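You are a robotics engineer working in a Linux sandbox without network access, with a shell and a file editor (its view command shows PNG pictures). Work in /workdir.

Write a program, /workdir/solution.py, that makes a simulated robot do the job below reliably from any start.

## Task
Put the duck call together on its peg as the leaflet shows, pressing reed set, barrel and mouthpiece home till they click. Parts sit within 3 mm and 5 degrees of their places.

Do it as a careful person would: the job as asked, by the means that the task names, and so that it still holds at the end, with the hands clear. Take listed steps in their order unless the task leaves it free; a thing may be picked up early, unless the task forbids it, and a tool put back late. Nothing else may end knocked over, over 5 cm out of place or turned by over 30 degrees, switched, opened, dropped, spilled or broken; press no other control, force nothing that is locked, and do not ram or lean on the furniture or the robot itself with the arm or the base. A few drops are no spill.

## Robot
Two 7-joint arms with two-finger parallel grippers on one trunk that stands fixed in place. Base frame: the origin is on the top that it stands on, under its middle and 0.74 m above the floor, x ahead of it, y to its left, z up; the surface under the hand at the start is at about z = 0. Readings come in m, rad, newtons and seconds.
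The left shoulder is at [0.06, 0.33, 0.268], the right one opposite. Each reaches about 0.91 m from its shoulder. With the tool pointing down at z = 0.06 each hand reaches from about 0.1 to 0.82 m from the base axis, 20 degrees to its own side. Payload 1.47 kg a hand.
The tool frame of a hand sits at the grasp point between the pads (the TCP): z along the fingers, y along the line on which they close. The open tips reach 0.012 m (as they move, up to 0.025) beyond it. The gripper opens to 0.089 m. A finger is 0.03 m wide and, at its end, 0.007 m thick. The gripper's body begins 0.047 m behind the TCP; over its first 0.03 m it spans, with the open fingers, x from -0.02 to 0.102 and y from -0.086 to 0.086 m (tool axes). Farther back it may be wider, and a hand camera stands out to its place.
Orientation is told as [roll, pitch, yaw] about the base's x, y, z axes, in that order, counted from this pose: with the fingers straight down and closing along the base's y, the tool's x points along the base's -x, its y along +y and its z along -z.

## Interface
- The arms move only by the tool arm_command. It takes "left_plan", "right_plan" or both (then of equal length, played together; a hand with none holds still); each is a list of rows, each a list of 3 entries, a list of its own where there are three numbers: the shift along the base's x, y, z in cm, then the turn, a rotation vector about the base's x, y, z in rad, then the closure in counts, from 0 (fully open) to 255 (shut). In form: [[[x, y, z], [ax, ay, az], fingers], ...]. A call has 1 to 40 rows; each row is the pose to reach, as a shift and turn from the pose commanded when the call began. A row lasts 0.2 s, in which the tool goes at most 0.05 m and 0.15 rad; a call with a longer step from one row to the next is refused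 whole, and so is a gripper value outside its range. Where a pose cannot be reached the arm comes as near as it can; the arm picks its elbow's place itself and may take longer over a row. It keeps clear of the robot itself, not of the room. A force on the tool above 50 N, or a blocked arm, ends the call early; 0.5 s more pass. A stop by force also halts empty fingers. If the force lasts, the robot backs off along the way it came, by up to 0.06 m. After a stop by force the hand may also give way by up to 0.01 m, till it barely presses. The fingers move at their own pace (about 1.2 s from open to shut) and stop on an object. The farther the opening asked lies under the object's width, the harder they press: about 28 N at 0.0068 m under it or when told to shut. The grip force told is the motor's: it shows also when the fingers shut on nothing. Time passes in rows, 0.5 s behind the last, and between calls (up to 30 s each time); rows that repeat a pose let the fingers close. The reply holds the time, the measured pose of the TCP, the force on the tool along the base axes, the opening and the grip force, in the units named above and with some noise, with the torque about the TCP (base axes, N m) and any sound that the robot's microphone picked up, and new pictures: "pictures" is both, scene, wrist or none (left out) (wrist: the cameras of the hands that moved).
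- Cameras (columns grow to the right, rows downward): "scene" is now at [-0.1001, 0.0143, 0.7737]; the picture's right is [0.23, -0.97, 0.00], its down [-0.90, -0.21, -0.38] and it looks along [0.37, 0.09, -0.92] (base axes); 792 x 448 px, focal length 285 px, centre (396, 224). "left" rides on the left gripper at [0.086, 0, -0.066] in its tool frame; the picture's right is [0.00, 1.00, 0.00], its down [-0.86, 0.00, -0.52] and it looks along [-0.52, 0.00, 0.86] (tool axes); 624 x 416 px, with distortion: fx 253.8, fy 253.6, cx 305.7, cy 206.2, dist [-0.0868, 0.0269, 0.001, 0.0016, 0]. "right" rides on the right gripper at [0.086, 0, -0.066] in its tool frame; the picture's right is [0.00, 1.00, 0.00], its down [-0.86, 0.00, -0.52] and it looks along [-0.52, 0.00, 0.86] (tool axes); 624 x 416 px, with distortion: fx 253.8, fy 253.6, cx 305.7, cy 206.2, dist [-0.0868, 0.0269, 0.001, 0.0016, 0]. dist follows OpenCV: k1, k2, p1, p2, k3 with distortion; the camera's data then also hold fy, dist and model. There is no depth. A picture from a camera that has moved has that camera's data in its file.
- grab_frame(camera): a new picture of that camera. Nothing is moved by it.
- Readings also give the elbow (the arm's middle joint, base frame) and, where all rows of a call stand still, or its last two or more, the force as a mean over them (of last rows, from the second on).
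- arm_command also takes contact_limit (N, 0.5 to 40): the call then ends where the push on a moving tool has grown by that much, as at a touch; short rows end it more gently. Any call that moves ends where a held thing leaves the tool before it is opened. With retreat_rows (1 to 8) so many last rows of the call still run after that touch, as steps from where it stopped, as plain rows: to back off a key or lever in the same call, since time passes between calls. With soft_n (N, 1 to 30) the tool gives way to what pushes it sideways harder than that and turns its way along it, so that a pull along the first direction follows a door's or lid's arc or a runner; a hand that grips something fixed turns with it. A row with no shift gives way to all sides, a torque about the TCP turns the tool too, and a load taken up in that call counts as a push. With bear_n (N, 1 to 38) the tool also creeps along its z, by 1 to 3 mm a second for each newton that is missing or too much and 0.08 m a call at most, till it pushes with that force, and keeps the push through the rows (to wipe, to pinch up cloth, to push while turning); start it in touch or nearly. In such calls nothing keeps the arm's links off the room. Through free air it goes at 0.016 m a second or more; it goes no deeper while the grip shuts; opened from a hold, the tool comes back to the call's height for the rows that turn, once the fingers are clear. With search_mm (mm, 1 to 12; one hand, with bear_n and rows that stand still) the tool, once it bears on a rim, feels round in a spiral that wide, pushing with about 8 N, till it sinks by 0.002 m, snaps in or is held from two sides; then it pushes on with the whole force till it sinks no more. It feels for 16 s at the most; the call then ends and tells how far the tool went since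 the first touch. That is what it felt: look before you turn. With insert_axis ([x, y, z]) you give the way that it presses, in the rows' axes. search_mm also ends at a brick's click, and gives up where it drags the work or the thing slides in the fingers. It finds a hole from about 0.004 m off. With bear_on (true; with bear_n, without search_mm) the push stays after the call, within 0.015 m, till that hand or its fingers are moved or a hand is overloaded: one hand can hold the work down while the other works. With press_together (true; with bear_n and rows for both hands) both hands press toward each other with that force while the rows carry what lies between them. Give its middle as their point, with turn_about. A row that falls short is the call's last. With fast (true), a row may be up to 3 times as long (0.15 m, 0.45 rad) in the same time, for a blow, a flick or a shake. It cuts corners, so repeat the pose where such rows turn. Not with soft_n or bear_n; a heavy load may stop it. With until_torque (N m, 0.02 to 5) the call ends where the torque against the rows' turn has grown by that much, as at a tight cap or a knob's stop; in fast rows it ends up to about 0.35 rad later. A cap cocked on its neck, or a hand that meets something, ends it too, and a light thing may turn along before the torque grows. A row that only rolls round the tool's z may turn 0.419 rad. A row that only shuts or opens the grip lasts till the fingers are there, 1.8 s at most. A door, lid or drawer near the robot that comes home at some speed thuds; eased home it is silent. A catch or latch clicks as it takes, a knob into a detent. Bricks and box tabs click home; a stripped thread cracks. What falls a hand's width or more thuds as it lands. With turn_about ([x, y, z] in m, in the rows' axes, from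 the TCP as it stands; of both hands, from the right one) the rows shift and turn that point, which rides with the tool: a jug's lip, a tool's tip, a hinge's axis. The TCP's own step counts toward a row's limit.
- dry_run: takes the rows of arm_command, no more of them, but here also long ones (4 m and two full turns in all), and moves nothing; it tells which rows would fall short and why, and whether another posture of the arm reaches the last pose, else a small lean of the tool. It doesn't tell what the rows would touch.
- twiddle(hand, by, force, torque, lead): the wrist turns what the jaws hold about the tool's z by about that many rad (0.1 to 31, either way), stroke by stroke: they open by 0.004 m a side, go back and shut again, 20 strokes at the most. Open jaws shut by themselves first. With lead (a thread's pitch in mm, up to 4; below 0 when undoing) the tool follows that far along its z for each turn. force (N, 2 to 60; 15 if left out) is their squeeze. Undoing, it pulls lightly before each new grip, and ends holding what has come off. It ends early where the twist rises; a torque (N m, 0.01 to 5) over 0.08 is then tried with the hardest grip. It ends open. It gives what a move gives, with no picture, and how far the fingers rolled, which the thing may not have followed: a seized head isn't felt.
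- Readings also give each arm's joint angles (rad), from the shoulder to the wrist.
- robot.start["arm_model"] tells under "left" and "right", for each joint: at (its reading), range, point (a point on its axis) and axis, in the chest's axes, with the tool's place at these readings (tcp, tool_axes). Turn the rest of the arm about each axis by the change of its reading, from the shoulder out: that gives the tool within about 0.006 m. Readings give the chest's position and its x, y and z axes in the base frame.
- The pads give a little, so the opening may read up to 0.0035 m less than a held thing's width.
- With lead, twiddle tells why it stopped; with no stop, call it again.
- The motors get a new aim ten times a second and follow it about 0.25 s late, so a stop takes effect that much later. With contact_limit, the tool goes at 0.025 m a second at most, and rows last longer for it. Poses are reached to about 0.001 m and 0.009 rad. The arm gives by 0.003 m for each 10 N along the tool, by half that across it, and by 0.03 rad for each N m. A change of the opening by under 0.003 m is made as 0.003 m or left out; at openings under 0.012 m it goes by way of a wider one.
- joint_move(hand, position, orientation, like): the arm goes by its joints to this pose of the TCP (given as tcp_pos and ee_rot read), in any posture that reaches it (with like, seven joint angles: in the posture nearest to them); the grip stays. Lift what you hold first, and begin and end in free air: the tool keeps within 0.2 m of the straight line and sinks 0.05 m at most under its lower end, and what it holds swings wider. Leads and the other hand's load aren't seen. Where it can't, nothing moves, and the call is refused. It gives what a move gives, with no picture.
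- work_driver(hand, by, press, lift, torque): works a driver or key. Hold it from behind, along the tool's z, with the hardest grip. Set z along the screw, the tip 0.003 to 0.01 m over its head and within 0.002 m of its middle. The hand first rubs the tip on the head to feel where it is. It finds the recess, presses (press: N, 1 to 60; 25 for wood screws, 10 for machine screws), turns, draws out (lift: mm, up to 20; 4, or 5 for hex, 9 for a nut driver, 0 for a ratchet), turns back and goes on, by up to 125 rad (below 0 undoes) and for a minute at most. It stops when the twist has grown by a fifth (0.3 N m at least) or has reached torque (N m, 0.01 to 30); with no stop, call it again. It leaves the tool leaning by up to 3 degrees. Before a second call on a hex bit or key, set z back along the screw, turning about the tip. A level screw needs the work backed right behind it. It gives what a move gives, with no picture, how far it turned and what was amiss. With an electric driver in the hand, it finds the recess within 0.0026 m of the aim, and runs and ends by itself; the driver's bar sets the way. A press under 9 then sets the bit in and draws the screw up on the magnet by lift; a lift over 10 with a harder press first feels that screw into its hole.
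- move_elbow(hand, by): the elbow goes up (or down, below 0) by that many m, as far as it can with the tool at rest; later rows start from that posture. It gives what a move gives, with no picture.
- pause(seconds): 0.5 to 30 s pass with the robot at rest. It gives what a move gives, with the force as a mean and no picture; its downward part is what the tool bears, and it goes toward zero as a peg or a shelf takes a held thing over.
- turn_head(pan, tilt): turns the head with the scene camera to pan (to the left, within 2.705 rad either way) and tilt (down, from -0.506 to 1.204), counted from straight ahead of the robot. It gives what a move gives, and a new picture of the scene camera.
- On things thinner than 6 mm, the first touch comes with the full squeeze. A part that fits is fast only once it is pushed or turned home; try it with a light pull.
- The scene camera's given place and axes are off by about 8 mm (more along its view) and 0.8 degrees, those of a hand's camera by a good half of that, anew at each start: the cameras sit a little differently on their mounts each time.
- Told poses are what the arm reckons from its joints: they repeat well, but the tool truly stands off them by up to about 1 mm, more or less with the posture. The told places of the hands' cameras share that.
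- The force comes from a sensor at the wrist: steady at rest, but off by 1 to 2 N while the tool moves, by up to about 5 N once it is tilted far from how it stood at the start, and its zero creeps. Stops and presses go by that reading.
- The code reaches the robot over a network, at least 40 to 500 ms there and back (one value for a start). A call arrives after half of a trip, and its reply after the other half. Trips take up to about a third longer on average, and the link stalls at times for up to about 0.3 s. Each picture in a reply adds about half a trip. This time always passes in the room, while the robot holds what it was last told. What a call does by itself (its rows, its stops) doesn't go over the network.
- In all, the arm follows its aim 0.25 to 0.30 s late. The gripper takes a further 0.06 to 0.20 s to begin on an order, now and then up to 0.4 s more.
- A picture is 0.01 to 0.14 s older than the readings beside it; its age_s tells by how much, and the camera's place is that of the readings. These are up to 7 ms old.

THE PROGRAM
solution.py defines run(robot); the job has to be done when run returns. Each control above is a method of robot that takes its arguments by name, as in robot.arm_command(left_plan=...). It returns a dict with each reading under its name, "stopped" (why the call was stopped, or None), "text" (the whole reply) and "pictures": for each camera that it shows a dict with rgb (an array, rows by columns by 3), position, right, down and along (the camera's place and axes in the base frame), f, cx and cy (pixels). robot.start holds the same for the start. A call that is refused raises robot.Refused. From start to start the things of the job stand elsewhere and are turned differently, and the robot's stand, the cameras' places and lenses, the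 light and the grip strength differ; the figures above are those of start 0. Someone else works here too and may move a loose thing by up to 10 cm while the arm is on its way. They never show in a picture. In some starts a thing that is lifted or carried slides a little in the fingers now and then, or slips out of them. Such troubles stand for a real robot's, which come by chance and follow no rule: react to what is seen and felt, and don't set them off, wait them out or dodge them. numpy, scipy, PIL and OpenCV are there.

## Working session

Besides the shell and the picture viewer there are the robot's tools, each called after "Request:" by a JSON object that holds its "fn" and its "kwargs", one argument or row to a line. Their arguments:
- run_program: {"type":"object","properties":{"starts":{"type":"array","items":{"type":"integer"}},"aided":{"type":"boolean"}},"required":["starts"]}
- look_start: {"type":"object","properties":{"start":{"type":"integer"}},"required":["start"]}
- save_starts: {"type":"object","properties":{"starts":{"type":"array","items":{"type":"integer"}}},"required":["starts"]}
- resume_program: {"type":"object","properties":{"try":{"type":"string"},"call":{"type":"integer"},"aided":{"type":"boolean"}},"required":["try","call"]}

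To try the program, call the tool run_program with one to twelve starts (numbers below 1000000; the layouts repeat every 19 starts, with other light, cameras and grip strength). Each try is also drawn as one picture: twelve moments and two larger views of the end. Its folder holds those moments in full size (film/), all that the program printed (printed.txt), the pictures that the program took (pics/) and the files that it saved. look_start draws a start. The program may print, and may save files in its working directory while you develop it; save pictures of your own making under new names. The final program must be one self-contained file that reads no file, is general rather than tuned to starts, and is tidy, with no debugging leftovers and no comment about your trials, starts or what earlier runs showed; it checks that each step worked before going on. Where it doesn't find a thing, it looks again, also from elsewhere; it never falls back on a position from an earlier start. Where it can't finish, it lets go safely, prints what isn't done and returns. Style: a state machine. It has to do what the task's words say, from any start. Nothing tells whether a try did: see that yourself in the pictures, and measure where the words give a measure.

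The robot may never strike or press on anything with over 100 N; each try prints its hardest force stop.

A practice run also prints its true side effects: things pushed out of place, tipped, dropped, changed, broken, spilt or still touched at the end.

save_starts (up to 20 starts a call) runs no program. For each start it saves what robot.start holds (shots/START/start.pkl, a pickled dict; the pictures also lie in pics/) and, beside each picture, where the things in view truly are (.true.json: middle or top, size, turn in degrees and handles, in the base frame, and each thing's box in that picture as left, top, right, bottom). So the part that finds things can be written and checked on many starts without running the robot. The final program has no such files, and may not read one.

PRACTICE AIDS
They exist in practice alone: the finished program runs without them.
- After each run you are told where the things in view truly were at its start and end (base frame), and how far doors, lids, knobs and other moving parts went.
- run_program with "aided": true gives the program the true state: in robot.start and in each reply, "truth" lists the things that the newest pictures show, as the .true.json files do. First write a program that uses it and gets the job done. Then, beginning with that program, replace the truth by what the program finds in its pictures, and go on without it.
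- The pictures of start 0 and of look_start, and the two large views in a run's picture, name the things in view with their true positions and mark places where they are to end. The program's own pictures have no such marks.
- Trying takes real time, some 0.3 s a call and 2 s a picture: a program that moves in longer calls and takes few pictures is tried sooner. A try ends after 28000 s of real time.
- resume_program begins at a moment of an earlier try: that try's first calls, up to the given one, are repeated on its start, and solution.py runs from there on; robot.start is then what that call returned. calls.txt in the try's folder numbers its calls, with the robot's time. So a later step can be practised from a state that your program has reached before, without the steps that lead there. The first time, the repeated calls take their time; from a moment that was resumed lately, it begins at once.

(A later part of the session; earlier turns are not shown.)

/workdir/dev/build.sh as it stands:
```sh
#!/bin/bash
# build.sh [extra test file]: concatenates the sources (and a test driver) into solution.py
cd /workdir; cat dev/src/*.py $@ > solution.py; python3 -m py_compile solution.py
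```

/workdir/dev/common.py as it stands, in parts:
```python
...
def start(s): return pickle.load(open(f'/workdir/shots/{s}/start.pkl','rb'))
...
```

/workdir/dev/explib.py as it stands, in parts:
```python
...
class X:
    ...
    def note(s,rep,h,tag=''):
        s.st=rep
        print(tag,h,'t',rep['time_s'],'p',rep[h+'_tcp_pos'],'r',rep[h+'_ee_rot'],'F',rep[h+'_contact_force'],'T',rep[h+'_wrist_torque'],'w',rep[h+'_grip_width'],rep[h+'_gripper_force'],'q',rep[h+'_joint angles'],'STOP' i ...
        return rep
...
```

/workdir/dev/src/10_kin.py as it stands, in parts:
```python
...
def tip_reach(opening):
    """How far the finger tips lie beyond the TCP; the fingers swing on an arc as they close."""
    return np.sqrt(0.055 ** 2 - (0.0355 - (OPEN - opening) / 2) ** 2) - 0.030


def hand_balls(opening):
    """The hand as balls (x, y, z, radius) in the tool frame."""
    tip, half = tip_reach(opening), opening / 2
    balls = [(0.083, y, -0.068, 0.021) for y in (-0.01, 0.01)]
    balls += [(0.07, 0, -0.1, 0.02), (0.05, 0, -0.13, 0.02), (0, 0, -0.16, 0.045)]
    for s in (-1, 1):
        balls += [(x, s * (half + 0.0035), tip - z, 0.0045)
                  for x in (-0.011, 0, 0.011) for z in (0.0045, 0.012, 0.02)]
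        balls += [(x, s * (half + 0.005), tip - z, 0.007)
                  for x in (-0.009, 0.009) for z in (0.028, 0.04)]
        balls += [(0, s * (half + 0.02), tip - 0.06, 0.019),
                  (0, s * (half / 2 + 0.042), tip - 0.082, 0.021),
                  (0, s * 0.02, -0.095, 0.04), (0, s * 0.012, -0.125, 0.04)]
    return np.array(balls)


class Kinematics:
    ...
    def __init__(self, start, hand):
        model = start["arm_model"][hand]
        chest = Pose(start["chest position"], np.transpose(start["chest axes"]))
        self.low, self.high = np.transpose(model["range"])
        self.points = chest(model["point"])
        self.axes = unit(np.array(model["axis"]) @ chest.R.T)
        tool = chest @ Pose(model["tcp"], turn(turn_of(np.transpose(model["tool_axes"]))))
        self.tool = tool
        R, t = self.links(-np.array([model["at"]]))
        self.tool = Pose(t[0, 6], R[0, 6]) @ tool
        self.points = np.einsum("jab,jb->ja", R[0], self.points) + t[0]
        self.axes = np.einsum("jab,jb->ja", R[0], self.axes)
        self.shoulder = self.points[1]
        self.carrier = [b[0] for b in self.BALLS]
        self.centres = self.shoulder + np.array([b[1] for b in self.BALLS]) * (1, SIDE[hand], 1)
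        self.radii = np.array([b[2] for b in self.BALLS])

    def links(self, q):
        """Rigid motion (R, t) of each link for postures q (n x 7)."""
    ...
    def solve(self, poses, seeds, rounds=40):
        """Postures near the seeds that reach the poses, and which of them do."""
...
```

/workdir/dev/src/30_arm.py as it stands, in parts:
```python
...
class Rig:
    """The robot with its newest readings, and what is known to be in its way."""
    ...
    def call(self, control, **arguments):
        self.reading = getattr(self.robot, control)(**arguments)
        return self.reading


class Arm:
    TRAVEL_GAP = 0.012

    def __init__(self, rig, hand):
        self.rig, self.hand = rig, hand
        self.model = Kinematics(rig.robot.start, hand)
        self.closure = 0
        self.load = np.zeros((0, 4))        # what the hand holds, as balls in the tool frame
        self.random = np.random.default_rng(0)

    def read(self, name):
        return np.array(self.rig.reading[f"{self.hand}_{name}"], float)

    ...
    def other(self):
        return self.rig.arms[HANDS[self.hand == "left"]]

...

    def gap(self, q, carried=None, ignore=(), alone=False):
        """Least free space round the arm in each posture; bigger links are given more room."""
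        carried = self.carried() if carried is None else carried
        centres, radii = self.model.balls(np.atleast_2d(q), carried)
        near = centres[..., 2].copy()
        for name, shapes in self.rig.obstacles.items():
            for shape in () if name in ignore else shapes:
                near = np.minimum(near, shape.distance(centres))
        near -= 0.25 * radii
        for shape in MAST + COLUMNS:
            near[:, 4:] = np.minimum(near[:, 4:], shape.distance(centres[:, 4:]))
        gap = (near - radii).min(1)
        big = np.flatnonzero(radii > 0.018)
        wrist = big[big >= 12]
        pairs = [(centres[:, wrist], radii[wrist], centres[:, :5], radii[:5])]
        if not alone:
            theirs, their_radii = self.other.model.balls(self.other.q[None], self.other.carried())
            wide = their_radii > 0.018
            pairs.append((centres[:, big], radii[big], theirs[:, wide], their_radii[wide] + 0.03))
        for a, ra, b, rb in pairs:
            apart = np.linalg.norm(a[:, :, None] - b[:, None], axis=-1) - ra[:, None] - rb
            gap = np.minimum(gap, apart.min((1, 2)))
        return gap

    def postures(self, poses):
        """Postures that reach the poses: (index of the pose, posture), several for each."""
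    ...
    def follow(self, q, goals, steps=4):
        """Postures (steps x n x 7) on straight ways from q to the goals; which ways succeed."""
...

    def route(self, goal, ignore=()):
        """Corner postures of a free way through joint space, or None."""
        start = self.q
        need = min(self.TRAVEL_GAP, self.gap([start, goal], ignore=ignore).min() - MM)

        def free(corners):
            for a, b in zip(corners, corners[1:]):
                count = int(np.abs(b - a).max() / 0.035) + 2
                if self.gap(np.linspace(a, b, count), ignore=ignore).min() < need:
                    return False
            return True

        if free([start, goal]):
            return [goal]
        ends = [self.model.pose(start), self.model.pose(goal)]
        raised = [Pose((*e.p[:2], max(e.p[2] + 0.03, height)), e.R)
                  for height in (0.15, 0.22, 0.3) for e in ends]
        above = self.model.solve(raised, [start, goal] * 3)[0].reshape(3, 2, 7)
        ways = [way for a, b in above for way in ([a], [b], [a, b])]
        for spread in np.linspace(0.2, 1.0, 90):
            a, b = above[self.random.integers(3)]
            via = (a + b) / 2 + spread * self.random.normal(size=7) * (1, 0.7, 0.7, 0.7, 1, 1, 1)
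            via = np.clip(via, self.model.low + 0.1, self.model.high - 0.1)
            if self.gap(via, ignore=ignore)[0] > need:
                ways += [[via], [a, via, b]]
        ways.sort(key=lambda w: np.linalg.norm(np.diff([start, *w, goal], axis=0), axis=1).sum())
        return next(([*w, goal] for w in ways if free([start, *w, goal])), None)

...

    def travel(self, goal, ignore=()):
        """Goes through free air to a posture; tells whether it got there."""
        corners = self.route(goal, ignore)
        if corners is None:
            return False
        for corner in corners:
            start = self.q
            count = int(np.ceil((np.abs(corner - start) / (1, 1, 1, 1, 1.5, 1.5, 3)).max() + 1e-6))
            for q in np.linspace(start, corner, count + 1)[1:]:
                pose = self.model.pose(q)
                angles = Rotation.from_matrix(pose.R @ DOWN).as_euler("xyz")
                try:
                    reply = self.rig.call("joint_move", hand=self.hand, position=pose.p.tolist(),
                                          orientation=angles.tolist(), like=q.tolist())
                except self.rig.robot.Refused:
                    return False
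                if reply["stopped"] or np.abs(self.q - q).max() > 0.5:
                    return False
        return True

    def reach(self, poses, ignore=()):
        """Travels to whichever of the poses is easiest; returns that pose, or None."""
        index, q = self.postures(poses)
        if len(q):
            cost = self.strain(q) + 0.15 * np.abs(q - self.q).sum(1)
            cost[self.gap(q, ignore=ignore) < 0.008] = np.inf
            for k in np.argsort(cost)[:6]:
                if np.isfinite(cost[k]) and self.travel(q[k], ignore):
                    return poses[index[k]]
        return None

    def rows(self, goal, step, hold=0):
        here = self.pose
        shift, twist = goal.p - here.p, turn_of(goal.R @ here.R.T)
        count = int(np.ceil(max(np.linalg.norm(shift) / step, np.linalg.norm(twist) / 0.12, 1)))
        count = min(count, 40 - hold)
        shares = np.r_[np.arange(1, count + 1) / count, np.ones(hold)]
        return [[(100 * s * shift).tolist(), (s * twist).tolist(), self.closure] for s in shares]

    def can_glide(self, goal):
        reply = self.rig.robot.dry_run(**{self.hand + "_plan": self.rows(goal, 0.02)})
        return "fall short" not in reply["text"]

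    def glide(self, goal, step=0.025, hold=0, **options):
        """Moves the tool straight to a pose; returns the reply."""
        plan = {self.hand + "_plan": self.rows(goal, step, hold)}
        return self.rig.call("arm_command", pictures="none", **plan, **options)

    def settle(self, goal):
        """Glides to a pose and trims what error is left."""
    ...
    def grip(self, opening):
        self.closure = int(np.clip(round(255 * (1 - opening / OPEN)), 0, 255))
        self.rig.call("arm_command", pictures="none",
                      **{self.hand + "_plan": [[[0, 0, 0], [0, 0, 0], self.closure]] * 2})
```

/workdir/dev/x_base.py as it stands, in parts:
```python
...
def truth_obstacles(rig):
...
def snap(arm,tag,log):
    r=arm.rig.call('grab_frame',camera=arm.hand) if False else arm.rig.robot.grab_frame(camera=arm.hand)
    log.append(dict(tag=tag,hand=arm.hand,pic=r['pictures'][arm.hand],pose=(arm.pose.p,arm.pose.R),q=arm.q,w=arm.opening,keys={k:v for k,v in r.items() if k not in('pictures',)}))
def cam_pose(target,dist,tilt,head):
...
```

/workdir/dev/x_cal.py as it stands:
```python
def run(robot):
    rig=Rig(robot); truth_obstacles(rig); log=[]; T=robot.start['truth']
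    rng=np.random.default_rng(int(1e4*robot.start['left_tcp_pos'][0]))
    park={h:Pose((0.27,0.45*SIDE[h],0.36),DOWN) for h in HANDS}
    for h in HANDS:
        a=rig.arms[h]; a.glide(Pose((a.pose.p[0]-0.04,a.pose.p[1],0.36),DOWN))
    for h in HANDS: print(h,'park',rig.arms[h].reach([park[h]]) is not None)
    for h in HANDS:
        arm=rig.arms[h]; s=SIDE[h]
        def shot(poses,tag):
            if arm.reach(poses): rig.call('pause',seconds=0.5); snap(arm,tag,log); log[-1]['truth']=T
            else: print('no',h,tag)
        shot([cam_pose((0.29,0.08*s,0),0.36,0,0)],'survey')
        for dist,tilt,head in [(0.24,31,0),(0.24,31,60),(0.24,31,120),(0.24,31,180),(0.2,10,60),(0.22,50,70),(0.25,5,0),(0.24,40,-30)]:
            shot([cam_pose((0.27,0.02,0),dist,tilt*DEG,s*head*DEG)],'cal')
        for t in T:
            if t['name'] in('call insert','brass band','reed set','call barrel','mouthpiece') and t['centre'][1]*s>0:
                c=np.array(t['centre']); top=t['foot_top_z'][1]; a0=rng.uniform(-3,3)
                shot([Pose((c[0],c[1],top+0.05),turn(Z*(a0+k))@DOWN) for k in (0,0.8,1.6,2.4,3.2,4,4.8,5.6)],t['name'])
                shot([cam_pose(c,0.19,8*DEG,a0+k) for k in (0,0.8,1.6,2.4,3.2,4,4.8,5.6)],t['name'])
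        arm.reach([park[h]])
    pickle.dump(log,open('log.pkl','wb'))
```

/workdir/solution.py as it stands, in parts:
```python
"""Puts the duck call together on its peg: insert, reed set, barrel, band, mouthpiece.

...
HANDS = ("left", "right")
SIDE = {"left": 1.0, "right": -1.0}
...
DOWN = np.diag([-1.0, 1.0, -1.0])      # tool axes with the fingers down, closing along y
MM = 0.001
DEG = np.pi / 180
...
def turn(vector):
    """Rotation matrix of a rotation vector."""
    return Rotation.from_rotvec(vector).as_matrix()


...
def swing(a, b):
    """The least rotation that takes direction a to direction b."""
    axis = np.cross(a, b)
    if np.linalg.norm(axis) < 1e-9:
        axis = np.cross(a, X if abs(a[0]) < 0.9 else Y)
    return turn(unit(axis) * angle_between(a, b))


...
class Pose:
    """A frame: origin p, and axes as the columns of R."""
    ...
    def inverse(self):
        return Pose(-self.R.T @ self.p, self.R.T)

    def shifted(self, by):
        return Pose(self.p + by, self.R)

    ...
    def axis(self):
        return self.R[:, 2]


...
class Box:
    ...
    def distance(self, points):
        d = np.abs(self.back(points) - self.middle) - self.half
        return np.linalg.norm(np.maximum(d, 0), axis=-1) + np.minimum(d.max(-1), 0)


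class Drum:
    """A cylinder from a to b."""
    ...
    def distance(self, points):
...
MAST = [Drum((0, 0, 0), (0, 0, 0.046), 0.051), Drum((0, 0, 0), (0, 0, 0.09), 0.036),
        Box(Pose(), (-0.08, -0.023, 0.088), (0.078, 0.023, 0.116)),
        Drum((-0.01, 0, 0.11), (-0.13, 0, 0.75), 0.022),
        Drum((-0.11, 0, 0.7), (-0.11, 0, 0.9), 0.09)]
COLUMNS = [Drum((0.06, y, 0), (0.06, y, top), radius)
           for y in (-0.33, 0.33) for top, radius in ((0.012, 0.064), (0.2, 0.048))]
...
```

View /workdir/view/a.png

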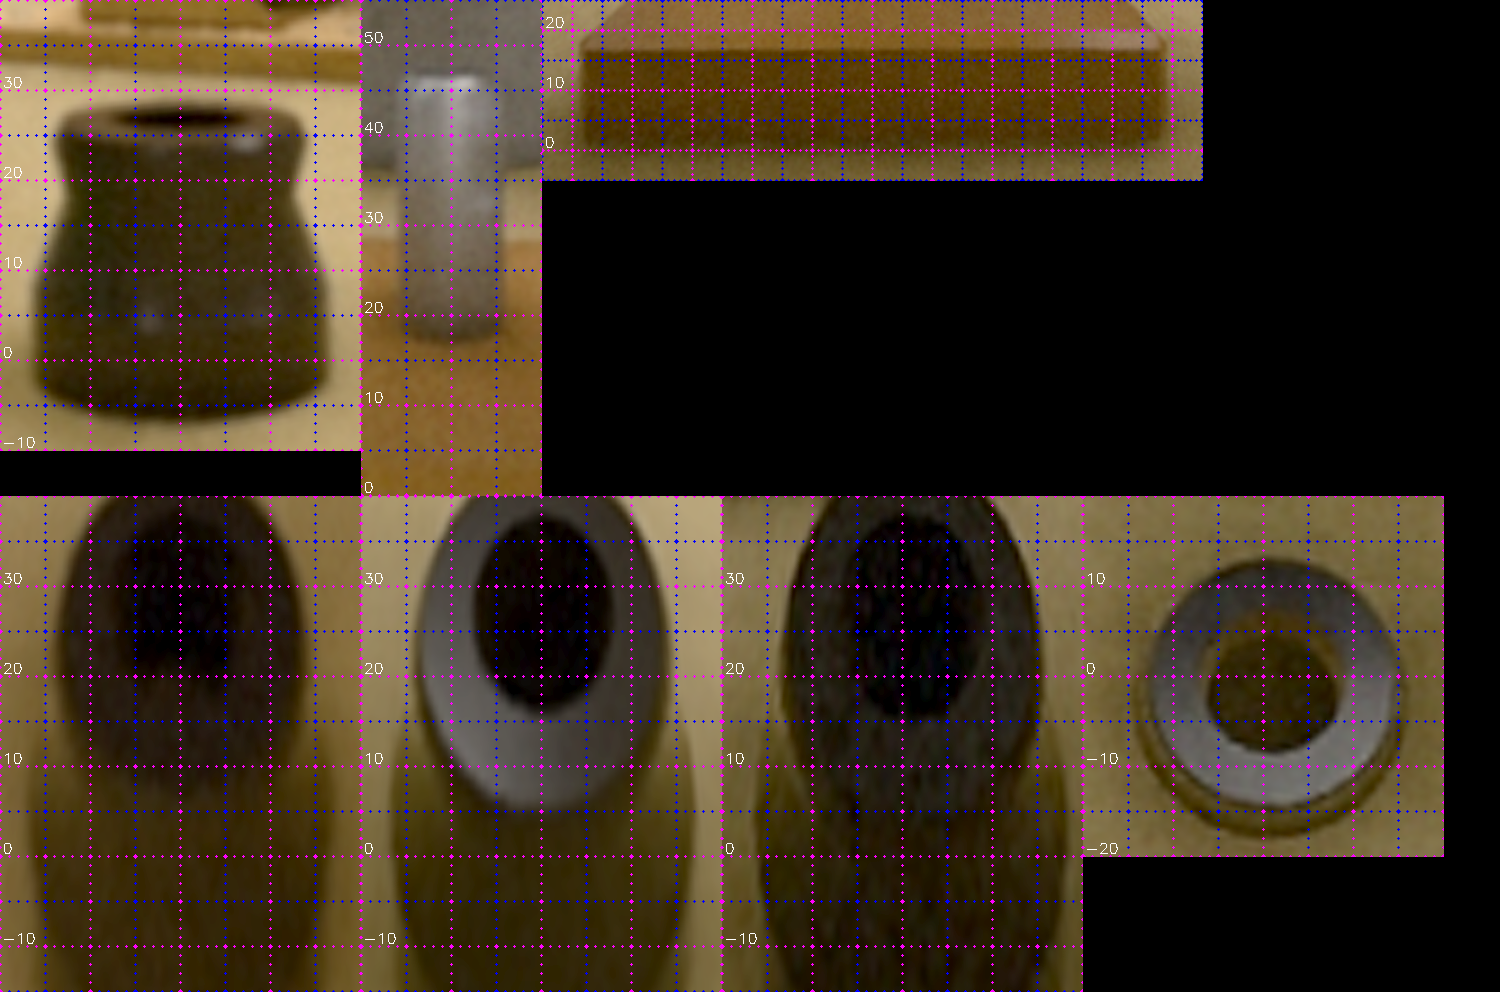

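```bash
cd /workdir && python3 - <<'EOF'
import re
p='dev/src/10_kin.py'; s=open(p).read()
s=s.replace("        self.tool = tool\n        R, t = self.links(-","        R, t = self.links(-")
old=s[s.index("    balls = [(0.083, y"):s.index("    return np.array(balls)")]
new='''    balls = [(0.083, y, -0.068, 0.021) for y in (-0.01, 0.01)]
    balls += [(0.07, 0, -0.1, 0.02), (0.05, 0, -0.13, 0.02), (0, 0, -0.16, 0.045),
              (-0.05, 0, -0.16, 0.025)]
    for s in (-1, 1):
        balls += [(x, s * (half + 0.0035), tip - z, 0.0045)
                  for x in (-0.012, 0, 0.012) for z in (0.0035, 0.012, 0.02, 0.029)]
        balls += [(0, s * (half + 0.007), tip - z, 0.008) for z in (0.023, 0.033, 0.043)]
        balls += [(0, s * (half + 0.02), tip - 0.06, 0.019),
                  (0, s * (half / 2 + 0.042), tip - 0.082, 0.021),
                  (0, s * 0.02, -0.095, 0.04), (0, s * 0.012, -0.125, 0.04)]
'''
s=s.replace(old,new); open(p,'w').write(s)

p='dev/src/30_arm.py'; s=open(p).read()
old=s[s.index("    def gap(self"):s.index("        for shape in MAST + COLUMNS:")]
new='''    def gap(self, q, carried=None, touch=(), alone=False):
        """Least free space round the arm in each posture; bigger links are given more room.

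        The fingers and their load may come up to the things named in touch.
        """
        carried = self.carried() if carried is None else carried
        centres, radii = self.model.balls(np.atleast_2d(q), carried)
        exempt = np.where(radii < 0.0195, 1.0, 0.0)
        near = centres[..., 2] + exempt * ("table" in touch)
        for name, shapes in self.rig.obstacles.items():
            for shape in shapes:
                near = np.minimum(near, shape.distance(centres) + exempt * (name in touch))
        near -= 0.25 * radii
'''
s=s.replace(old,new)
s=s.replace("big = np.flatnonzero(radii > 0.018)","big = np.flatnonzero(radii > 0.018)")
s=s.replace("def route(self, goal, ignore=()):","def route(self, goal):").replace(", ignore=ignore","").replace("def travel(self, goal, ignore=()):","def travel(self, goal):").replace("self.route(goal, ignore)","self.route(goal)")
old=s[s.index("    def reach(self"):s.index("    def rows(self")]
new='''    def options(self, ways, carried=None, touch=(), alone=False):
        """Postures from which ways can be followed, best first, as (cost, way's index, posture).

        A way is a list of tool poses: a start in free air, then the ends of straight moves.
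        """
        index, first = self.postures([way[0] for way in ways])
        if not len(first):
            return []
        _, distinct = np.unique(np.c_[index, np.round(first / 0.35)], axis=0, return_index=True)
        index, first = index[distinct], first[distinct]
        gap = self.gap(first, carried, alone=alone) - 0.004
        strain, q = self.strain(first), first
        for leg in range(1, len(ways[0])):
            steps, fine = self.follow(q, [ways[i][leg] for i in index])
            for q in steps:
                gap = np.minimum(gap, np.where(fine, self.gap(q, carried, touch, alone), -1))
                strain = np.maximum(strain, self.strain(q))
        cost = strain + 0.06 * np.abs(first - self.q).sum(1) + 2e4 * np.maximum(0.014 - gap, 0) ** 2
        return [(cost[k], index[k], first[k]) for k in np.argsort(cost) if gap[k] > 0]

    def reach(self, ways, costs=None, carried=None, touch=()):
        """Travels to the start of whichever way is easiest; returns its index, or None."""
        options = self.options(ways, carried, touch)
        if costs is not None:
            options.sort(key=lambda option: option[0] + costs[option[1]])
        for _, i, q in options[:8]:
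            if self.travel(q) and all(self.can_glide(pose) for pose in ways[i][1:]):
                return i
        return None

'''
s=s.replace(old,new); open(p,'w').write(s)
EOF
cat > dev/src/25_parts.py <<'EOF'


# ---------------------------------------------------------------- the parts

BLOCK_TOP, PEG_TOP = 0.018, 0.046


class Part:
    """A turned part. Its frame lies in its lower end, with z along it as it is to stand.

    All figures are given in mm. profile: (height, radius) pairs; hold: the height at which it is
    gripped; clear, seat: the height of its lower end over the bench where it first meets the
    stack, and where it is home.
    """

    def __init__(self, name, profile, hold, clear, seat, clicks):
        self.name, self.clicks = name, clicks
        self.profile = np.array(profile) * MM
        self.hold, self.clear, self.seat = hold * MM, clear * MM, seat * MM
        self.length, self.radius = self.profile.max(0)
        self.width = 2 * self.radius_at(self.hold)

    def radius_at(self, height):
        return np.interp(height, *self.profile.T)

    def shape(self, pose):
        return Drum(pose.p, pose.p + self.length * pose.axis, self.radius)

    def balls(self, pose):
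        heights = np.linspace(self.radius / 2, self.length - self.radius / 2, 4)
        return np.c_[pose.p + heights[:, None] * pose.axis, np.full(4, self.radius)]


INSERT = Part("insert", [(0, 15.8), (3, 15.8), (12, 13.0), (20, 11.5), (29, 11.5), (35, 14.5),
                         (45, 14.5), (45, 9.5), (60, 9.5), (63, 8.5)], 41, 46, 18, False)
REED = Part("reed set", [(0, 4.8), (3, 6.0), (14, 6.0), (14, 7.8), (56, 7.8)], 27, 81, 67, True)
BARREL = Part("barrel", [(0, 14.5), (3, 16.2), (14, 16.2), (21, 14.0), (28, 16.2), (50, 16.2),
                         (50, 12.5), (69, 12.5), (72, 11.3)], 38, 123, 63, True)
BAND = Part("band", [(0, 17.3), (12, 17.3)], 7, 135, 113, False)
MOUTHPIECE = Part("mouthpiece", [(0, 16.2), (8, 16.2), (19, 12.6), (24, 13.6), (26, 13.4),
                                 (28, 11.5)], 7, 135, 125, True)
PARTS = (INSERT, REED, BARREL, BAND, MOUTHPIECE)
EOF
cat > dev/x_mech.py <<'EOF'


PAD_HALF = 0.015
def grasp_pose(point, depth, heading, lean, width):
    R = turn(Z * heading) @ turn(Y * lean) @ DOWN
    a = abs(lean)
    slide = min(PAD_HALF, depth / np.tan(2 * a + 1e-6))
    corner = point - depth * Z - np.sign(lean + 1e-9) * slide * (turn(Z * heading) @ X) * -1
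    return Pose(corner - R @ (-np.sign(lean + 1e-9) * PAD_HALF, 0, tip_reach(width)), R)
TN={'insert':'call insert','reed set':'reed set','barrel':'call barrel','band':'brass band','mouthpiece':'mouthpiece'}
def true_pose(part,T):
    t=[t for t in T if t['name']==TN[part.name]]
    if not t: return None
    t=t[0]; a=(t['yaw']-90)*DEG; k=t['tilt']*DEG
    ax=np.array([np.cos(a)*np.sin(k),np.sin(a)*np.sin(k),np.cos(k)])
    if part is REED: ax[:2]*=-1
    return Pose(np.array(t['centre'])-ax*part.length/2,swing(Z,ax))
def short(r,arm):
    t=r['text']; i=t.find('time_s'); print('   |',t[:i].strip().replace('\n',' ')[:400],'| stopped',r['stopped'],'| F',arm.read('contact_force'),'w',arm.opening,[ (k,v) for k,v in r.items() if 'sound' in k or 'hear' in k])
def see(arm,tag,log,part=None):
    r=arm.rig.robot.grab_frame(camera=arm.hand)
    log.append(dict(tag=tag,hand=arm.hand,pic=r['pictures'][arm.hand],pose=(arm.pose.p,arm.pose.R),q=arm.q,w=arm.opening,truth=r.get('truth')))
    if part:
        t=[t for t in r['truth'] if t['name']==TN[part.name]]
        print('  ',tag,[(t['centre'],t['yaw'],t['tilt']) for t in t])
    return r['truth']
def run(robot):
    log=[]
    try: work(robot,log)
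    finally: pickle.dump(log,open('log.pkl','wb'))
def work(robot,log):
    rig=Rig(robot); truth_obstacles(rig); T=robot.start['truth']; peg=np.array([0.2,0.01,0])
    for k in [k for k in rig.obstacles if k[0]=='o']:
        if T[int(k[1:])]['name'] in TN.values(): del rig.obstacles[k]
    poses={p:true_pose(p,T) for p in PARTS}
    for p in PARTS: rig.obstacles[p.name]=[p.shape(poses[p])]
    rig.obstacles['mid']=[Box(Pose(peg),(-0.036,-0.051,0),(0.036,0.051,0.018)),Drum((0.261,0.133,0),(0.261,0.133,0.02),0.03)]
    rig.obstacles['stack']=[Drum(peg,peg+PEG_TOP*Z,0.006)]
    park={h:Pose((0.27,0.45*SIDE[h],0.36),DOWN) for h in HANDS}
    for h in HANDS: rig.arms[h].reach([[park[h]]])
    last=None
    for part in PARTS:
      for attempt in range(3):
        pose=poses[part]; lying=abs(pose.axis[2])<0.5
        arm=rig.arms['left' if pose.p[1]>0 else 'right']
        if last is arm.other: last.reach([[park[last.hand]]])
        last=arm
        point=pose((0,0,part.hold)); depth=min(point[2]-0.002,0.014 if lying else 0.0065)
        if lying: h=np.arctan2(pose.axis[1],pose.axis[0]); C=[(h,l*DEG,(45-l)/30) for l in (45,35,25)]
        else: C=[(h,l*DEG,abs(l)/10) for h in np.arange(0,6.28,np.pi/8) for l in (0,15)]
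        G=[grasp_pose(point,depth,h,l,part.width) for h,l,c in C]
        wide=part.width+0.024; arm.grip(wide)
        i=arm.reach([[g.shifted(Z*(0.05+(0 if lying else part.length-part.hold))),g] for g in G],[c[2] for c in C],touch=('table',part.name))
        print(part.name,arm.hand,'grasp',np.array(C[i][:2])/DEG)
        hover=arm.pose
        now=true_pose(part,see(arm,'hover',log,part))
        if now is None: now=true_pose(part,robot.grab_frame(camera='scene')['truth'])
        if np.linalg.norm(now.p-pose.p)>0.003:
            poses[part]=now; rig.obstacles[part.name]=[part.shape(now)]; print('moved'); continue
        arm.settle(G[i]); see(arm,'open',log,part); arm.grip(0); held=arm.pose.inverse()@pose; see(arm,'shut',log,part)
        del rig.obstacles[part.name]; arm.load=part.balls(held)
        arm.glide(hover); see(arm,'lifted',log,part); print('   w',arm.opening)
        if arm.opening<0.005:
            arm.load=np.zeros((0,4)); robot.pause(seconds=3); poses[part]=true_pose(part,robot.grab_frame(camera='scene')['truth']); continue
        break
      S=[Pose(peg+Z*part.seat,turn(Z*a))@held.inverse() for a in np.arange(0,6.28,np.pi/8)]
      up=part.clear-part.seat
      i=arm.reach([[s.shifted(Z*(up+0.025)),s] for s in S],touch=('stack','mid'))
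      print('   place',S[i].axis,arm.q)
      arm.settle(S[i].shifted(Z*(up+0.004))); see(arm,'above',log,part)
      z=lambda:print('   z-seat',(arm.pose.p-S[i].p)*1e3)
      r=arm.glide(S[i].shifted(-0.002*Z),step=0.002,contact_limit=4); short(r,arm); z(); see(arm,'touch',log,part)
      if part is INSERT: print(r['text'],list(r))
      if part.clicks:
          for F in (8,12,16,20,25,30):
              r=rig.call('arm_command',pictures='none',**{arm.hand+'_plan':[[[0,0,0],[0,0,0],255]]*8},bear_n=F,insert_axis=[0,0,-1]); print(F,end=''); short(r,arm); z()
              if 'click' in r['text']: print(r['text']); break
          see(arm,'pressed',log,part)
      arm.grip(wide); arm.load=np.zeros((0,4)); see(arm,'released',log,part)
      arm.glide(arm.pose.shifted(Z*(part.length-part.hold+0.04))); see(arm,'after',log,part)
      rig.obstacles['stack'].append(part.shape(Pose(peg+Z*part.seat)))
EOF
python3 - <<'EOF'
import os; os.chdir('/workdir')
os.system('dev/build.sh dev/x_base.py dev/x_mech.py')
import sys; sys.path.insert(0,'.')
from solution import *
for l in (0,15,30,45,-30):
    g=grasp_pose(np.array([0,0,0.008]),0.006,0,l*DEG,0.0155); print(l,g([(s*0.015,0,tip_reach(0.0155)) for s in (-1,1)])*1e3, g.inverse()([0,0,0.008])*1e3)
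EOF
```

```text
0 [[ 15.   0.   2.]
 [-15.   0.   2.]] [ 0.     0.    18.988]
15 [[ 10.3923   0.       2.    ]
 [-18.5855   0.       9.7646]] [-3.4089  0.     21.8821]
30 [[  3.4641   0.       2.    ]
 [-22.5167   0.      17.    ]] [-9.      0.     21.5239]
45 [[ -0.       0.       2.    ]
 [-21.2132   0.      23.2132]] [-10.7574   0.      20.7453]
-30 [[22.5167  0.     17.    ]
 [-3.4641  0.      2.    ]] [ 9.      0.     21.5239]
```

Request:
{"fn": "run_program", "kwargs": {
  "starts": [0],
  "aided": true
}}

```text
start 0: the program crashed; ended at 34 s after 26 calls; force stops 0; side effects: call insert is still touched; picture: runs/008_start0/film.png
truly, at the start (base frame, m): call insert middle [0.212, -0.217, 0.032], turned -142.0 degrees; brass band middle [0.068, 0.06, 0.006], turned 17.0 degrees; reed set middle [0.191, 0.151, 0.008], turned 43.0 degrees; call barrel middle [0.224, 0.238, 0.016], turned -121.0 degrees; mouthpiece middle [0.313, 0.252, 0.014], turned 105.0 degrees; leaflet middle [0.506, 0.007, 0.133], turned -107.0 degrees; pump cover middle [0.22, 0.61, 0.139], turned -90.0 degrees; new impeller middle [0.18, 0.44, 0.012], turned -90.0 degrees; leaflet middle [0.489, 0.61, 0.133], turned -90.0 degrees
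truly, at the end (base frame, m): call insert middle [0.212, -0.217, 0.104], turned -142.0 degrees; brass band middle [0.068, 0.06, 0.006], turned 17.0 degrees; reed set middle [0.191, 0.151, 0.008], turned 43.0 degrees; call barrel middle [0.224, 0.238, 0.016], turned -121.0 degrees; mouthpiece middle [0.313, 0.252, 0.014], turned 105.0 degrees; pump cover middle [0.22, 0.61, 0.139], turned -90.0 degrees; new impeller middle [0.18, 0.44, 0.012], turned -90.0 degrees; leaflet middle [0.506, 0.007, 0.133], turned -107.0 degrees; leaflet middle [0.489, 0.61, 0.133], turned -90.0 degrees
insert right grasp [22.5  0. ]
   hover [([0.212, -0.217, 0.032], -142.0, 0)]
   open [([0.212, -0.217, 0.032], -142.0, 0)]
   shut [([0.213, -0.217, 0.032], -142.0, 0)]
   lifted [([0.212, -0.217, 0.104], -142.0, 0)]
   w 0.03
Traceback (most recent call last):
  File "solution.py", line 627, in run
    try: work(robot,log)
         ~~~~^^^^^^^^^^^
  File "solution.py", line 667, in work
    print('   place',S[i].axis,arm.q)
                     ~^^^
TypeError: list indices must be integers or slices, not NoneType
```

```bash
cd /workdir && cat runs/008_start0/calls.txt | cut -c1-200 | tail -12; cat > dev/t5.py <<'EOF'
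import sys; sys.path.insert(0,'.'); sys.path.insert(0,'dev')
from solution import *
import common
log=pickle.load(open('runs/008_start0/log.pkl','rb'))
class R: start=dict(common.start(0))
rig=Rig(R); arm=rig.arms['right']; e=log[-1]
rig.reading['right_joint angles']=e['q']; rig.reading['right_grip_width']=0.03; rig.reading['left_joint angles']=[1.222, -0.913, -0.661, 2.222, -0.508, 1.695, -2.435]
peg=np.array([0.2,0.01,0]); held=Pose(*log[-2]['pose']).inverse()@Pose((0.212,-0.217,0)); arm.load=INSERT.balls(held)
S=[Pose(peg+Z*0.018,turn(Z*a))@held.inverse() for a in np.arange(0,6.28,np.pi/8)]
idx,q=arm.postures([s.shifted(Z*0.053) for s in S]); print(len(q),arm.gap(q).max())
print(len(arm.options([[s.shifted(Z*0.053),s] for s in S])))
print(arm.load, arm.gap(e['q']))
EOF
python3 dev/t5.py
```

```text
7 20.9 s joint_move
8 22.9 s joint_move
9 23.1 s dry_run
10 23.3 s grab_frame
11 24.9 s arm_command
12 26.1 s arm_command
13 27.2 s arm_command
14 27.4 s grab_frame
15 29.4 s arm_command
16 29.7 s grab_frame
17 31.1 s arm_command
18 31.3 s grab_frame
199 0.05915000000000064
162
[[0.0003 0.0007 0.0515 0.0158]
 [0.0003 0.0007 0.0358 0.0158]
 [0.0003 0.0007 0.02   0.0158]
 [0.0003 0.0007 0.0043 0.0158]] [0.0371]
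```

```bash
cd /workdir && cat > dev/x_t.py <<'EOF'
def run(robot):
    rig=Rig(robot); arm=rig.arms['right']; arm.closure=255
    for dz in (0,0.02,0.02,0.03):
        if dz: arm.glide(arm.pose.shifted(Z*dz))
        p=arm.pose
        for tgt in (p.p+(0,0.05,0),np.array((0.2,0.01,0.13))):
            try:
                r=robot.joint_move(hand='right',position=list(tgt),orientation=list(arm.read('ee_rot')),like=list(arm.q)); print('ok',tgt,r['text'][:100]); robot.joint_move(hand='right',position=list(p.p),orientation=list(arm.read('ee_rot')),like=list(arm.q))
            except robot.Refused as e: print(p.p,tgt,e)
EOF
dev/build.sh dev/x_t.py
```

```text
(no output)
```

Request:
{"fn": "resume_program", "kwargs": {
  "try": "008_start0",
  "call": 17
}}

```text
start 0: the program ran to its end; ended at 44 s after 15 calls; force stops 0; side effects: call insert is still touched; picture: runs/009_start0/film.png
truly, at the start (base frame, m): call insert middle [0.212, -0.217, 0.032], turned -142.0 degrees; brass band middle [0.068, 0.06, 0.006], turned 17.0 degrees; reed set middle [0.191, 0.151, 0.008], turned 43.0 degrees; call barrel middle [0.224, 0.238, 0.016], turned -121.0 degrees; mouthpiece middle [0.313, 0.252, 0.014], turned 105.0 degrees; leaflet middle [0.506, 0.007, 0.133], turned -107.0 degrees; pump cover middle [0.22, 0.61, 0.139], turned -90.0 degrees; new impeller middle [0.18, 0.44, 0.012], turned -90.0 degrees; leaflet middle [0.489, 0.61, 0.133], turned -90.0 degrees
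truly, at the end (base frame, m): call insert middle [0.212, -0.217, 0.174], turned -142.0 degrees; brass band middle [0.068, 0.06, 0.006], turned 17.0 degrees; reed set middle [0.191, 0.151, 0.008], turned 43.0 degrees; call barrel middle [0.224, 0.238, 0.016], turned -121.0 degrees; mouthpiece middle [0.313, 0.252, 0.014], turned 105.0 degrees; pump cover middle [0.22, 0.61, 0.139], turned -90.0 degrees; new impeller middle [0.18, 0.44, 0.012], turned -90.0 degrees; leaflet middle [0.489, 0.61, 0.133], turned -90.0 degrees; leaflet middle [0.506, 0.007, 0.133], turned -107.0 degrees
ok [ 0.2114 -0.1671  0.1318] time_s: 32.2
left_tcp_pos: [0.2703, 0.4504, 0.3604]
left_ee_rot: [0.003, 0.002, -0.002]
left_contact
[ 0.2114 -0.2171  0.1318] [0.2  0.01 0.13] it found no way there; nothing moved
ok [ 0.211  -0.1673  0.1522] time_s: 35.7
left_tcp_pos: [0.2703, 0.4503, 0.3604]
left_ee_rot: [0.003, 0.002, -0.002]
left_contact
[ 0.211  -0.2173  0.1522] [0.2  0.01 0.13] it found no way there; nothing moved
ok [ 0.211  -0.1676  0.172 ] time_s: 39.0
left_tcp_pos: [0.2703, 0.4502, 0.3604]
left_ee_rot: [0.003, 0.002, -0.002]
left_contact
[ 0.211  -0.2176  0.172 ] [0.2  0.01 0.13] it found no way there; nothing moved
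ok [ 0.2111 -0.1673  0.2022] time_s: 42.6
left_tcp_pos: [0.2703, 0.4502, 0.3604]
left_ee_rot: [0.003, 0.002, -0.002]
left_contact
[ 0.2111 -0.2173  0.2022] [0.2  0.01 0.13] it found no way there; nothing moved
```

```bash
cd /workdir && cat > dev/x_t.py <<'EOF'
def run(robot):
    rig=Rig(robot); arm=rig.arms['right']; arm.closure=255
    p=arm.pose; e=list(arm.read('ee_rot')); q=list(arm.q)
    for tgt in [(0.2,0.01,z) for z in (0.135,0.14,0.15,0.16,0.18,0.2)]+[(0.3,-0.05,z) for z in (0.07,0.08,0.09,0.1,0.12)]+[(0.2,-0.1,0.13),(0.2,-0.05,0.13),(0.25,0.01,0.13)]:
            try:
                r=robot.joint_move(hand='right',position=list(tgt),orientation=e,like=q); print('ok',tgt); robot.joint_move(hand='right',position=list(p.p),orientation=e,like=q)
            except robot.Refused as x: print(tgt,x)
EOF
dev/build.sh dev/x_t.py
```

```text
(no output)
```

Request:
{"fn": "resume_program", "kwargs": {
  "try": "008_start0",
  "call": 17
}}

```text
start 0: the program ran to its end; ended at 37 s after 15 calls; force stops 0; side effects: call insert is still touched; picture: runs/010_start0/film.png
truly, at the start (base frame, m): call insert middle [0.212, -0.217, 0.032], turned -142.0 degrees; brass band middle [0.068, 0.06, 0.006], turned 17.0 degrees; reed set middle [0.191, 0.151, 0.008], turned 43.0 degrees; call barrel middle [0.224, 0.238, 0.016], turned -121.0 degrees; mouthpiece middle [0.313, 0.252, 0.014], turned 105.0 degrees; leaflet middle [0.506, 0.007, 0.133], turned -107.0 degrees; pump cover middle [0.22, 0.61, 0.139], turned -90.0 degrees; new impeller middle [0.18, 0.44, 0.012], turned -90.0 degrees; leaflet middle [0.489, 0.61, 0.133], turned -90.0 degrees
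truly, at the end (base frame, m): call insert middle [0.212, -0.217, 0.103], turned -142.0 degrees; brass band middle [0.068, 0.06, 0.006], turned 17.0 degrees; reed set middle [0.191, 0.151, 0.008], turned 43.0 degrees; call barrel middle [0.224, 0.238, 0.016], turned -121.0 degrees; mouthpiece middle [0.313, 0.252, 0.014], turned 105.0 degrees; pump cover middle [0.22, 0.61, 0.139], turned -90.0 degrees; new impeller middle [0.18, 0.44, 0.012], turned -90.0 degrees; leaflet middle [0.506, 0.007, 0.133], turned -107.0 degrees; leaflet middle [0.489, 0.61, 0.133], turned -90.0 degrees
(0.2, 0.01, 0.135) it found no way there; nothing moved
(0.2, 0.01, 0.14) it found no way there; nothing moved
(0.2, 0.01, 0.15) it found no way there; nothing moved
(0.2, 0.01, 0.16) it found no way there; nothing moved
(0.2, 0.01, 0.18) it found no way there; nothing moved
(0.2, 0.01, 0.2) it found no way there; nothing moved
(0.3, -0.05, 0.07) it found no way there; nothing moved
(0.3, -0.05, 0.08) it found no way there; nothing moved
(0.3, -0.05, 0.09) it found no way there; nothing moved
(0.3, -0.05, 0.1) it found no way there; nothing moved
(0.3, -0.05, 0.12) it found no way there; nothing moved
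ok (0.2, -0.1, 0.13)
(0.2, -0.05, 0.13) it found no way there; nothing moved
(0.25, 0.01, 0.13) it found no way there; nothing moved
```

```bash
cd /workdir && cat > dev/x_t.py <<'EOF'
def run(robot):
    np.set_printoptions(precision=3,suppress=True,linewidth=200)
    rig=Rig(robot); arm=rig.arms['right']; arm.closure=255
    p=arm.pose; e=list(arm.read('ee_rot')); q=arm.q; print(q,arm.model.low,arm.model.high)
    def go(tgt,like):
            try:
                r=robot.joint_move(hand='right',position=list(tgt),orientation=e,**({} if like is None else dict(like=list(like)))); print('ok',tgt,like,r['right_joint angles']); robot.joint_move(hand='right',position=list(p.p),orientation=e,like=list(q))
            except robot.Refused as x: print(tgt,like,x)
    for tgt in [(0.2,-0.05,0.13),(0.2,0.01,0.13),(0.2,0.01,0.2),(0.3,-0.05,0.13)]:
        qq=arm.model.solve([Pose(tgt,p.R)],[q])[0][0]
        go(tgt,qq); go(tgt,None)
        print(robot.dry_run(right_plan=arm.rows(Pose(tgt,p.R),0.02))['text'])
EOF
dev/build.sh dev/x_t.py
```

```text
(no output)
```

Request:
{"fn": "resume_program", "kwargs": {
  "try": "008_start0",
  "call": 17
}}

```text
start 0: the program ran to its end; ended at 34 s after 12 calls; force stops 0; side effects: call insert is still touched; picture: runs/011_start0/film.png
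truly, at the start (base frame, m): call insert middle [0.212, -0.217, 0.032], turned -142.0 degrees; brass band middle [0.068, 0.06, 0.006], turned 17.0 degrees; reed set middle [0.191, 0.151, 0.008], turned 43.0 degrees; call barrel middle [0.224, 0.238, 0.016], turned -121.0 degrees; mouthpiece middle [0.313, 0.252, 0.014], turned 105.0 degrees; leaflet middle [0.506, 0.007, 0.133], turned -107.0 degrees; pump cover middle [0.22, 0.61, 0.139], turned -90.0 degrees; new impeller middle [0.18, 0.44, 0.012], turned -90.0 degrees; leaflet middle [0.489, 0.61, 0.133], turned -90.0 degrees
truly, at the end (base frame, m): call insert middle [0.212, -0.217, 0.104], turned -142.0 degrees; brass band middle [0.068, 0.06, 0.006], turned 17.0 degrees; reed set middle [0.191, 0.151, 0.008], turned 43.0 degrees; call barrel middle [0.224, 0.238, 0.016], turned -121.0 degrees; mouthpiece middle [0.313, 0.252, 0.014], turned 105.0 degrees; pump cover middle [0.22, 0.61, 0.139], turned -90.0 degrees; new impeller middle [0.18, 0.44, 0.012], turned -90.0 degrees; leaflet middle [0.506, 0.007, 0.133], turned -107.0 degrees; leaflet middle [0.489, 0.61, 0.133], turned -90.0 degrees
[ 1.672 -0.482 -0.764  2.677  2.702 -0.867  0.866] [-3.054 -2.025 -3.054 -0.052 -3.054 -1.658 -3.054] [3.054 2.059 3.054 3.159 3.054 3.107 3.054]
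(0.2, -0.05, 0.13) [ 1.243  0.112 -0.139  2.202  3.014 -0.823  0.702] it found no way there; nothing moved
(0.2, -0.05, 0.13) None it found no way there; nothing moved
every row is in reach
(0.2, 0.01, 0.13) [ 0.971  0.279  0.256  1.992  3.014 -0.877  0.887] it found no way there; nothing moved
(0.2, 0.01, 0.13) None it found no way there; nothing moved
right hand would fall short: row 10, 11, 12 (row 10: joint 1 at its end (1 is at the shoulder); short by 0.01 m and 0.0 rad; another posture of the arm reaches the last pose)
(0.2, 0.01, 0.2) [ 1.115  0.187  0.08   1.889  3.014 -1.062  0.812] it found no way there; nothing moved
(0.2, 0.01, 0.2) None it found no way there; nothing moved
right hand would fall short: row 11, 12 (row 11: joint 1 at its end (1 is at the shoulder); short by 0.011 m and 0.017 rad; another posture of the arm reaches the last pose)
(0.3, -0.05, 0.13) [ 0.651  0.282  0.258  1.988  3.014 -0.877  0.567] it found no way there; nothing moved
(0.3, -0.05, 0.13) None it found no way there; nothing moved
every row is in reach
```

```bash
cd /workdir && dev/build.sh dev/x_base.py dev/x_mech.py && cat > dev/t5.py <<'EOF'
import sys; sys.path.insert(0,'.'); sys.path.insert(0,'dev')
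from solution import *
import common
class R: start=dict(common.start(0))
rig=Rig(R)
for h in HANDS:
    arm=rig.arms[h]
    O=arm.options([[Pose((0.27,0.45*SIDE[h],0.36),DOWN)]])
    for c,i,q in O[:4]: print(h,round(c,2),q)
    rig.reading[h+'_joint angles']=O[0][2]
G=[grasp_pose(np.array([0.212,-0.217,0.041]),0.0065,h,0,0.029) for h in np.arange(0,6.28,np.pi/8)]
for c,i,q in arm.options([[g.shifted(Z*0.072),g] for g in G],touch=('table',))[:12]: print(round(c,2),i,q,arm.strain(q[None]),arm.gap(q))
EOF
python3 dev/t5.py; head -8 runs/008_start0/calls.txt
```

```text
left 0.5 [-0.5252 -0.7935  0.0034  2.3102  0.0024  1.6249  2.6188]
left 0.63 [-1.0506 -0.8515  0.2987  2.3014  0.2243  1.6668  2.313 ]
left 0.67 [-1.243  -0.9029  0.3928  2.2933  0.3081  1.7058  2.1926]
left 0.75 [-1.5774 -1.0341  0.52    2.2718  0.4555  1.8134  1.9661]
right 0.49 [-0.5256 -0.7935  0.0037  2.3099  0.0027  1.6253  2.6188]
right 0.61 [-1.0506 -0.8516  0.2986  2.3011  0.2243  1.6672  2.3132]
right 0.66 [-1.2426 -0.903   0.3925  2.293   0.3081  1.7062  2.1929]
right 0.74 [-1.5767 -1.0341  0.5195  2.2715  0.4552  1.8138  1.9667]
1.63 1 [ 1.6754 -0.4695 -0.7783  2.6692  2.7116 -0.8665  0.8503] [0.5092] [0.038]
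2.33 3 [-0.2522 -0.4106  0.6852  2.6586 -2.7951 -0.8385 -1.0239] [0.9955] [0.0356]
2.86 0 [ 1.3173 -0.3505 -0.5332  2.6479  2.899  -0.8135  0.9796] [1.591] [0.055]
3.24 12 [ 1.4405 -1.3962 -0.8271  3.0088 -0.8143  1.4869 -0.2282] [2.2564] [0.0741]
3.35 1 [ 1.4361 -1.3922 -0.8237  3.0096 -0.8106  1.4827 -2.1952] [2.2503] [0.038]
1 3.7 s joint_move
2 7.5 s joint_move
3 11.3 s joint_move
4 15.0 s joint_move
5 16.7 s arm_command
6 19.0 s joint_move
7 20.9 s joint_move
8 22.9 s joint_move
```

```bash
cd /workdir && python3 - <<'EOF'
p='dev/src/10_kin.py'; s=open(p).read()
s=s.replace('''        self.points = chest(model["point"])''','''        self.low[4], self.high[4] = -2.1, 2.1       # no postures with the wrist flipped over
        self.points = chest(model["point"])''')
open(p,'w').write(s)
p='dev/src/30_arm.py'; s=open(p).read()
s=s.replace('''    def rows(self, goal''','''    def park(self):
        """Folds the arm away to its own side."""
        q = np.r_[self.PARKED, np.clip(self.q[6], -2.5, 2.5)]
        return np.abs(q - self.q).max() < 0.1 or self.travel(q)

    def rows(self, goal''')
s=s.replace('''    TRAVEL_GAP = 0.012
''','''    TRAVEL_GAP = 0.012
    PARKED = (-0.6, -0.85, 0.0, 2.3, 0.0, 1.69)
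''')
open(p,'w').write(s)
p='dev/x_mech.py'; s=open(p).read()
s=s.replace("    for h in HANDS: rig.arms[h].reach([[park[h]]])\n","    for h in HANDS: print(rig.arms[h].park())\n")
old=s[s.index("        arm=rig.arms['left' if"):s.index("        point=pose(")]
s=s.replace(old,"")
old=s[s.index("        wide=part.width+0.024"):s.index("        print(part.name,arm.hand")]
s=s.replace(old,'''        wide=part.width+0.024
        ways=[[g.shifted(Z*(0.05+(0 if lying else part.length-part.hold))),g] for g in G]; best={}
        for h in HANDS: best[h]=min([c+C[i][2] for c,i,q in rig.arms[h].options(ways,hand_balls(wide),('table',part.name),True)],default=99)
        print(best); arm=rig.arms[min(best,key=best.get)]; arm.other.park(); arm.grip(wide)
        i=arm.reach(ways,[c[2] for c in C],touch=('table',part.name))
''')
open(p,'w').write(s)
EOF
dev/build.sh dev/x_base.py dev/x_mech.py
```

```text
(no output)
```

Request:
{"fn": "run_program", "kwargs": {
  "starts": [0],
  "aided": true
}}

```text
start 0: the program crashed; ended at 11 s after 5 calls; force stops 0; side effects: none; picture: runs/012_start0/film.png
truly, at the start (base frame, m): call insert middle [0.212, -0.217, 0.032], turned -142.0 degrees; brass band middle [0.068, 0.06, 0.006], turned 17.0 degrees; reed set middle [0.191, 0.151, 0.008], turned 43.0 degrees; call barrel middle [0.224, 0.238, 0.016], turned -121.0 degrees; mouthpiece middle [0.313, 0.252, 0.014], turned 105.0 degrees; leaflet middle [0.506, 0.007, 0.133], turned -107.0 degrees; pump cover middle [0.22, 0.61, 0.139], turned -90.0 degrees; new impeller middle [0.18, 0.44, 0.012], turned -90.0 degrees; leaflet middle [0.489, 0.61, 0.133], turned -90.0 degrees
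truly, at the end (base frame, m): call insert middle [0.212, -0.217, 0.032], turned -142.0 degrees; brass band middle [0.068, 0.06, 0.006], turned 17.0 degrees; reed set middle [0.191, 0.151, 0.008], turned 43.0 degrees; call barrel middle [0.224, 0.238, 0.016], turned -121.0 degrees; mouthpiece middle [0.313, 0.252, 0.014], turned 105.0 degrees; pump cover middle [0.22, 0.61, 0.139], turned -90.0 degrees; new impeller middle [0.18, 0.44, 0.012], turned -90.0 degrees; leaflet middle [0.489, 0.61, 0.133], turned -90.0 degrees; leaflet middle [0.14, -0.761, 0.133], turned 0.0 degrees
True
True
{'left': np.float64(0.2810751493071808), 'right': np.float64(2.7869185508091636)}
Traceback (most recent call last):
  File "solution.py", line 634, in run
    try: work(robot,log)
         ~~~~^^^^^^^^^^^
  File "solution.py", line 659, in work
    print(part.name,arm.hand,'grasp',np.array(C[i][:2])/DEG)
                                              ~^^^
TypeError: list indices must be integers or slices, not NoneType
```

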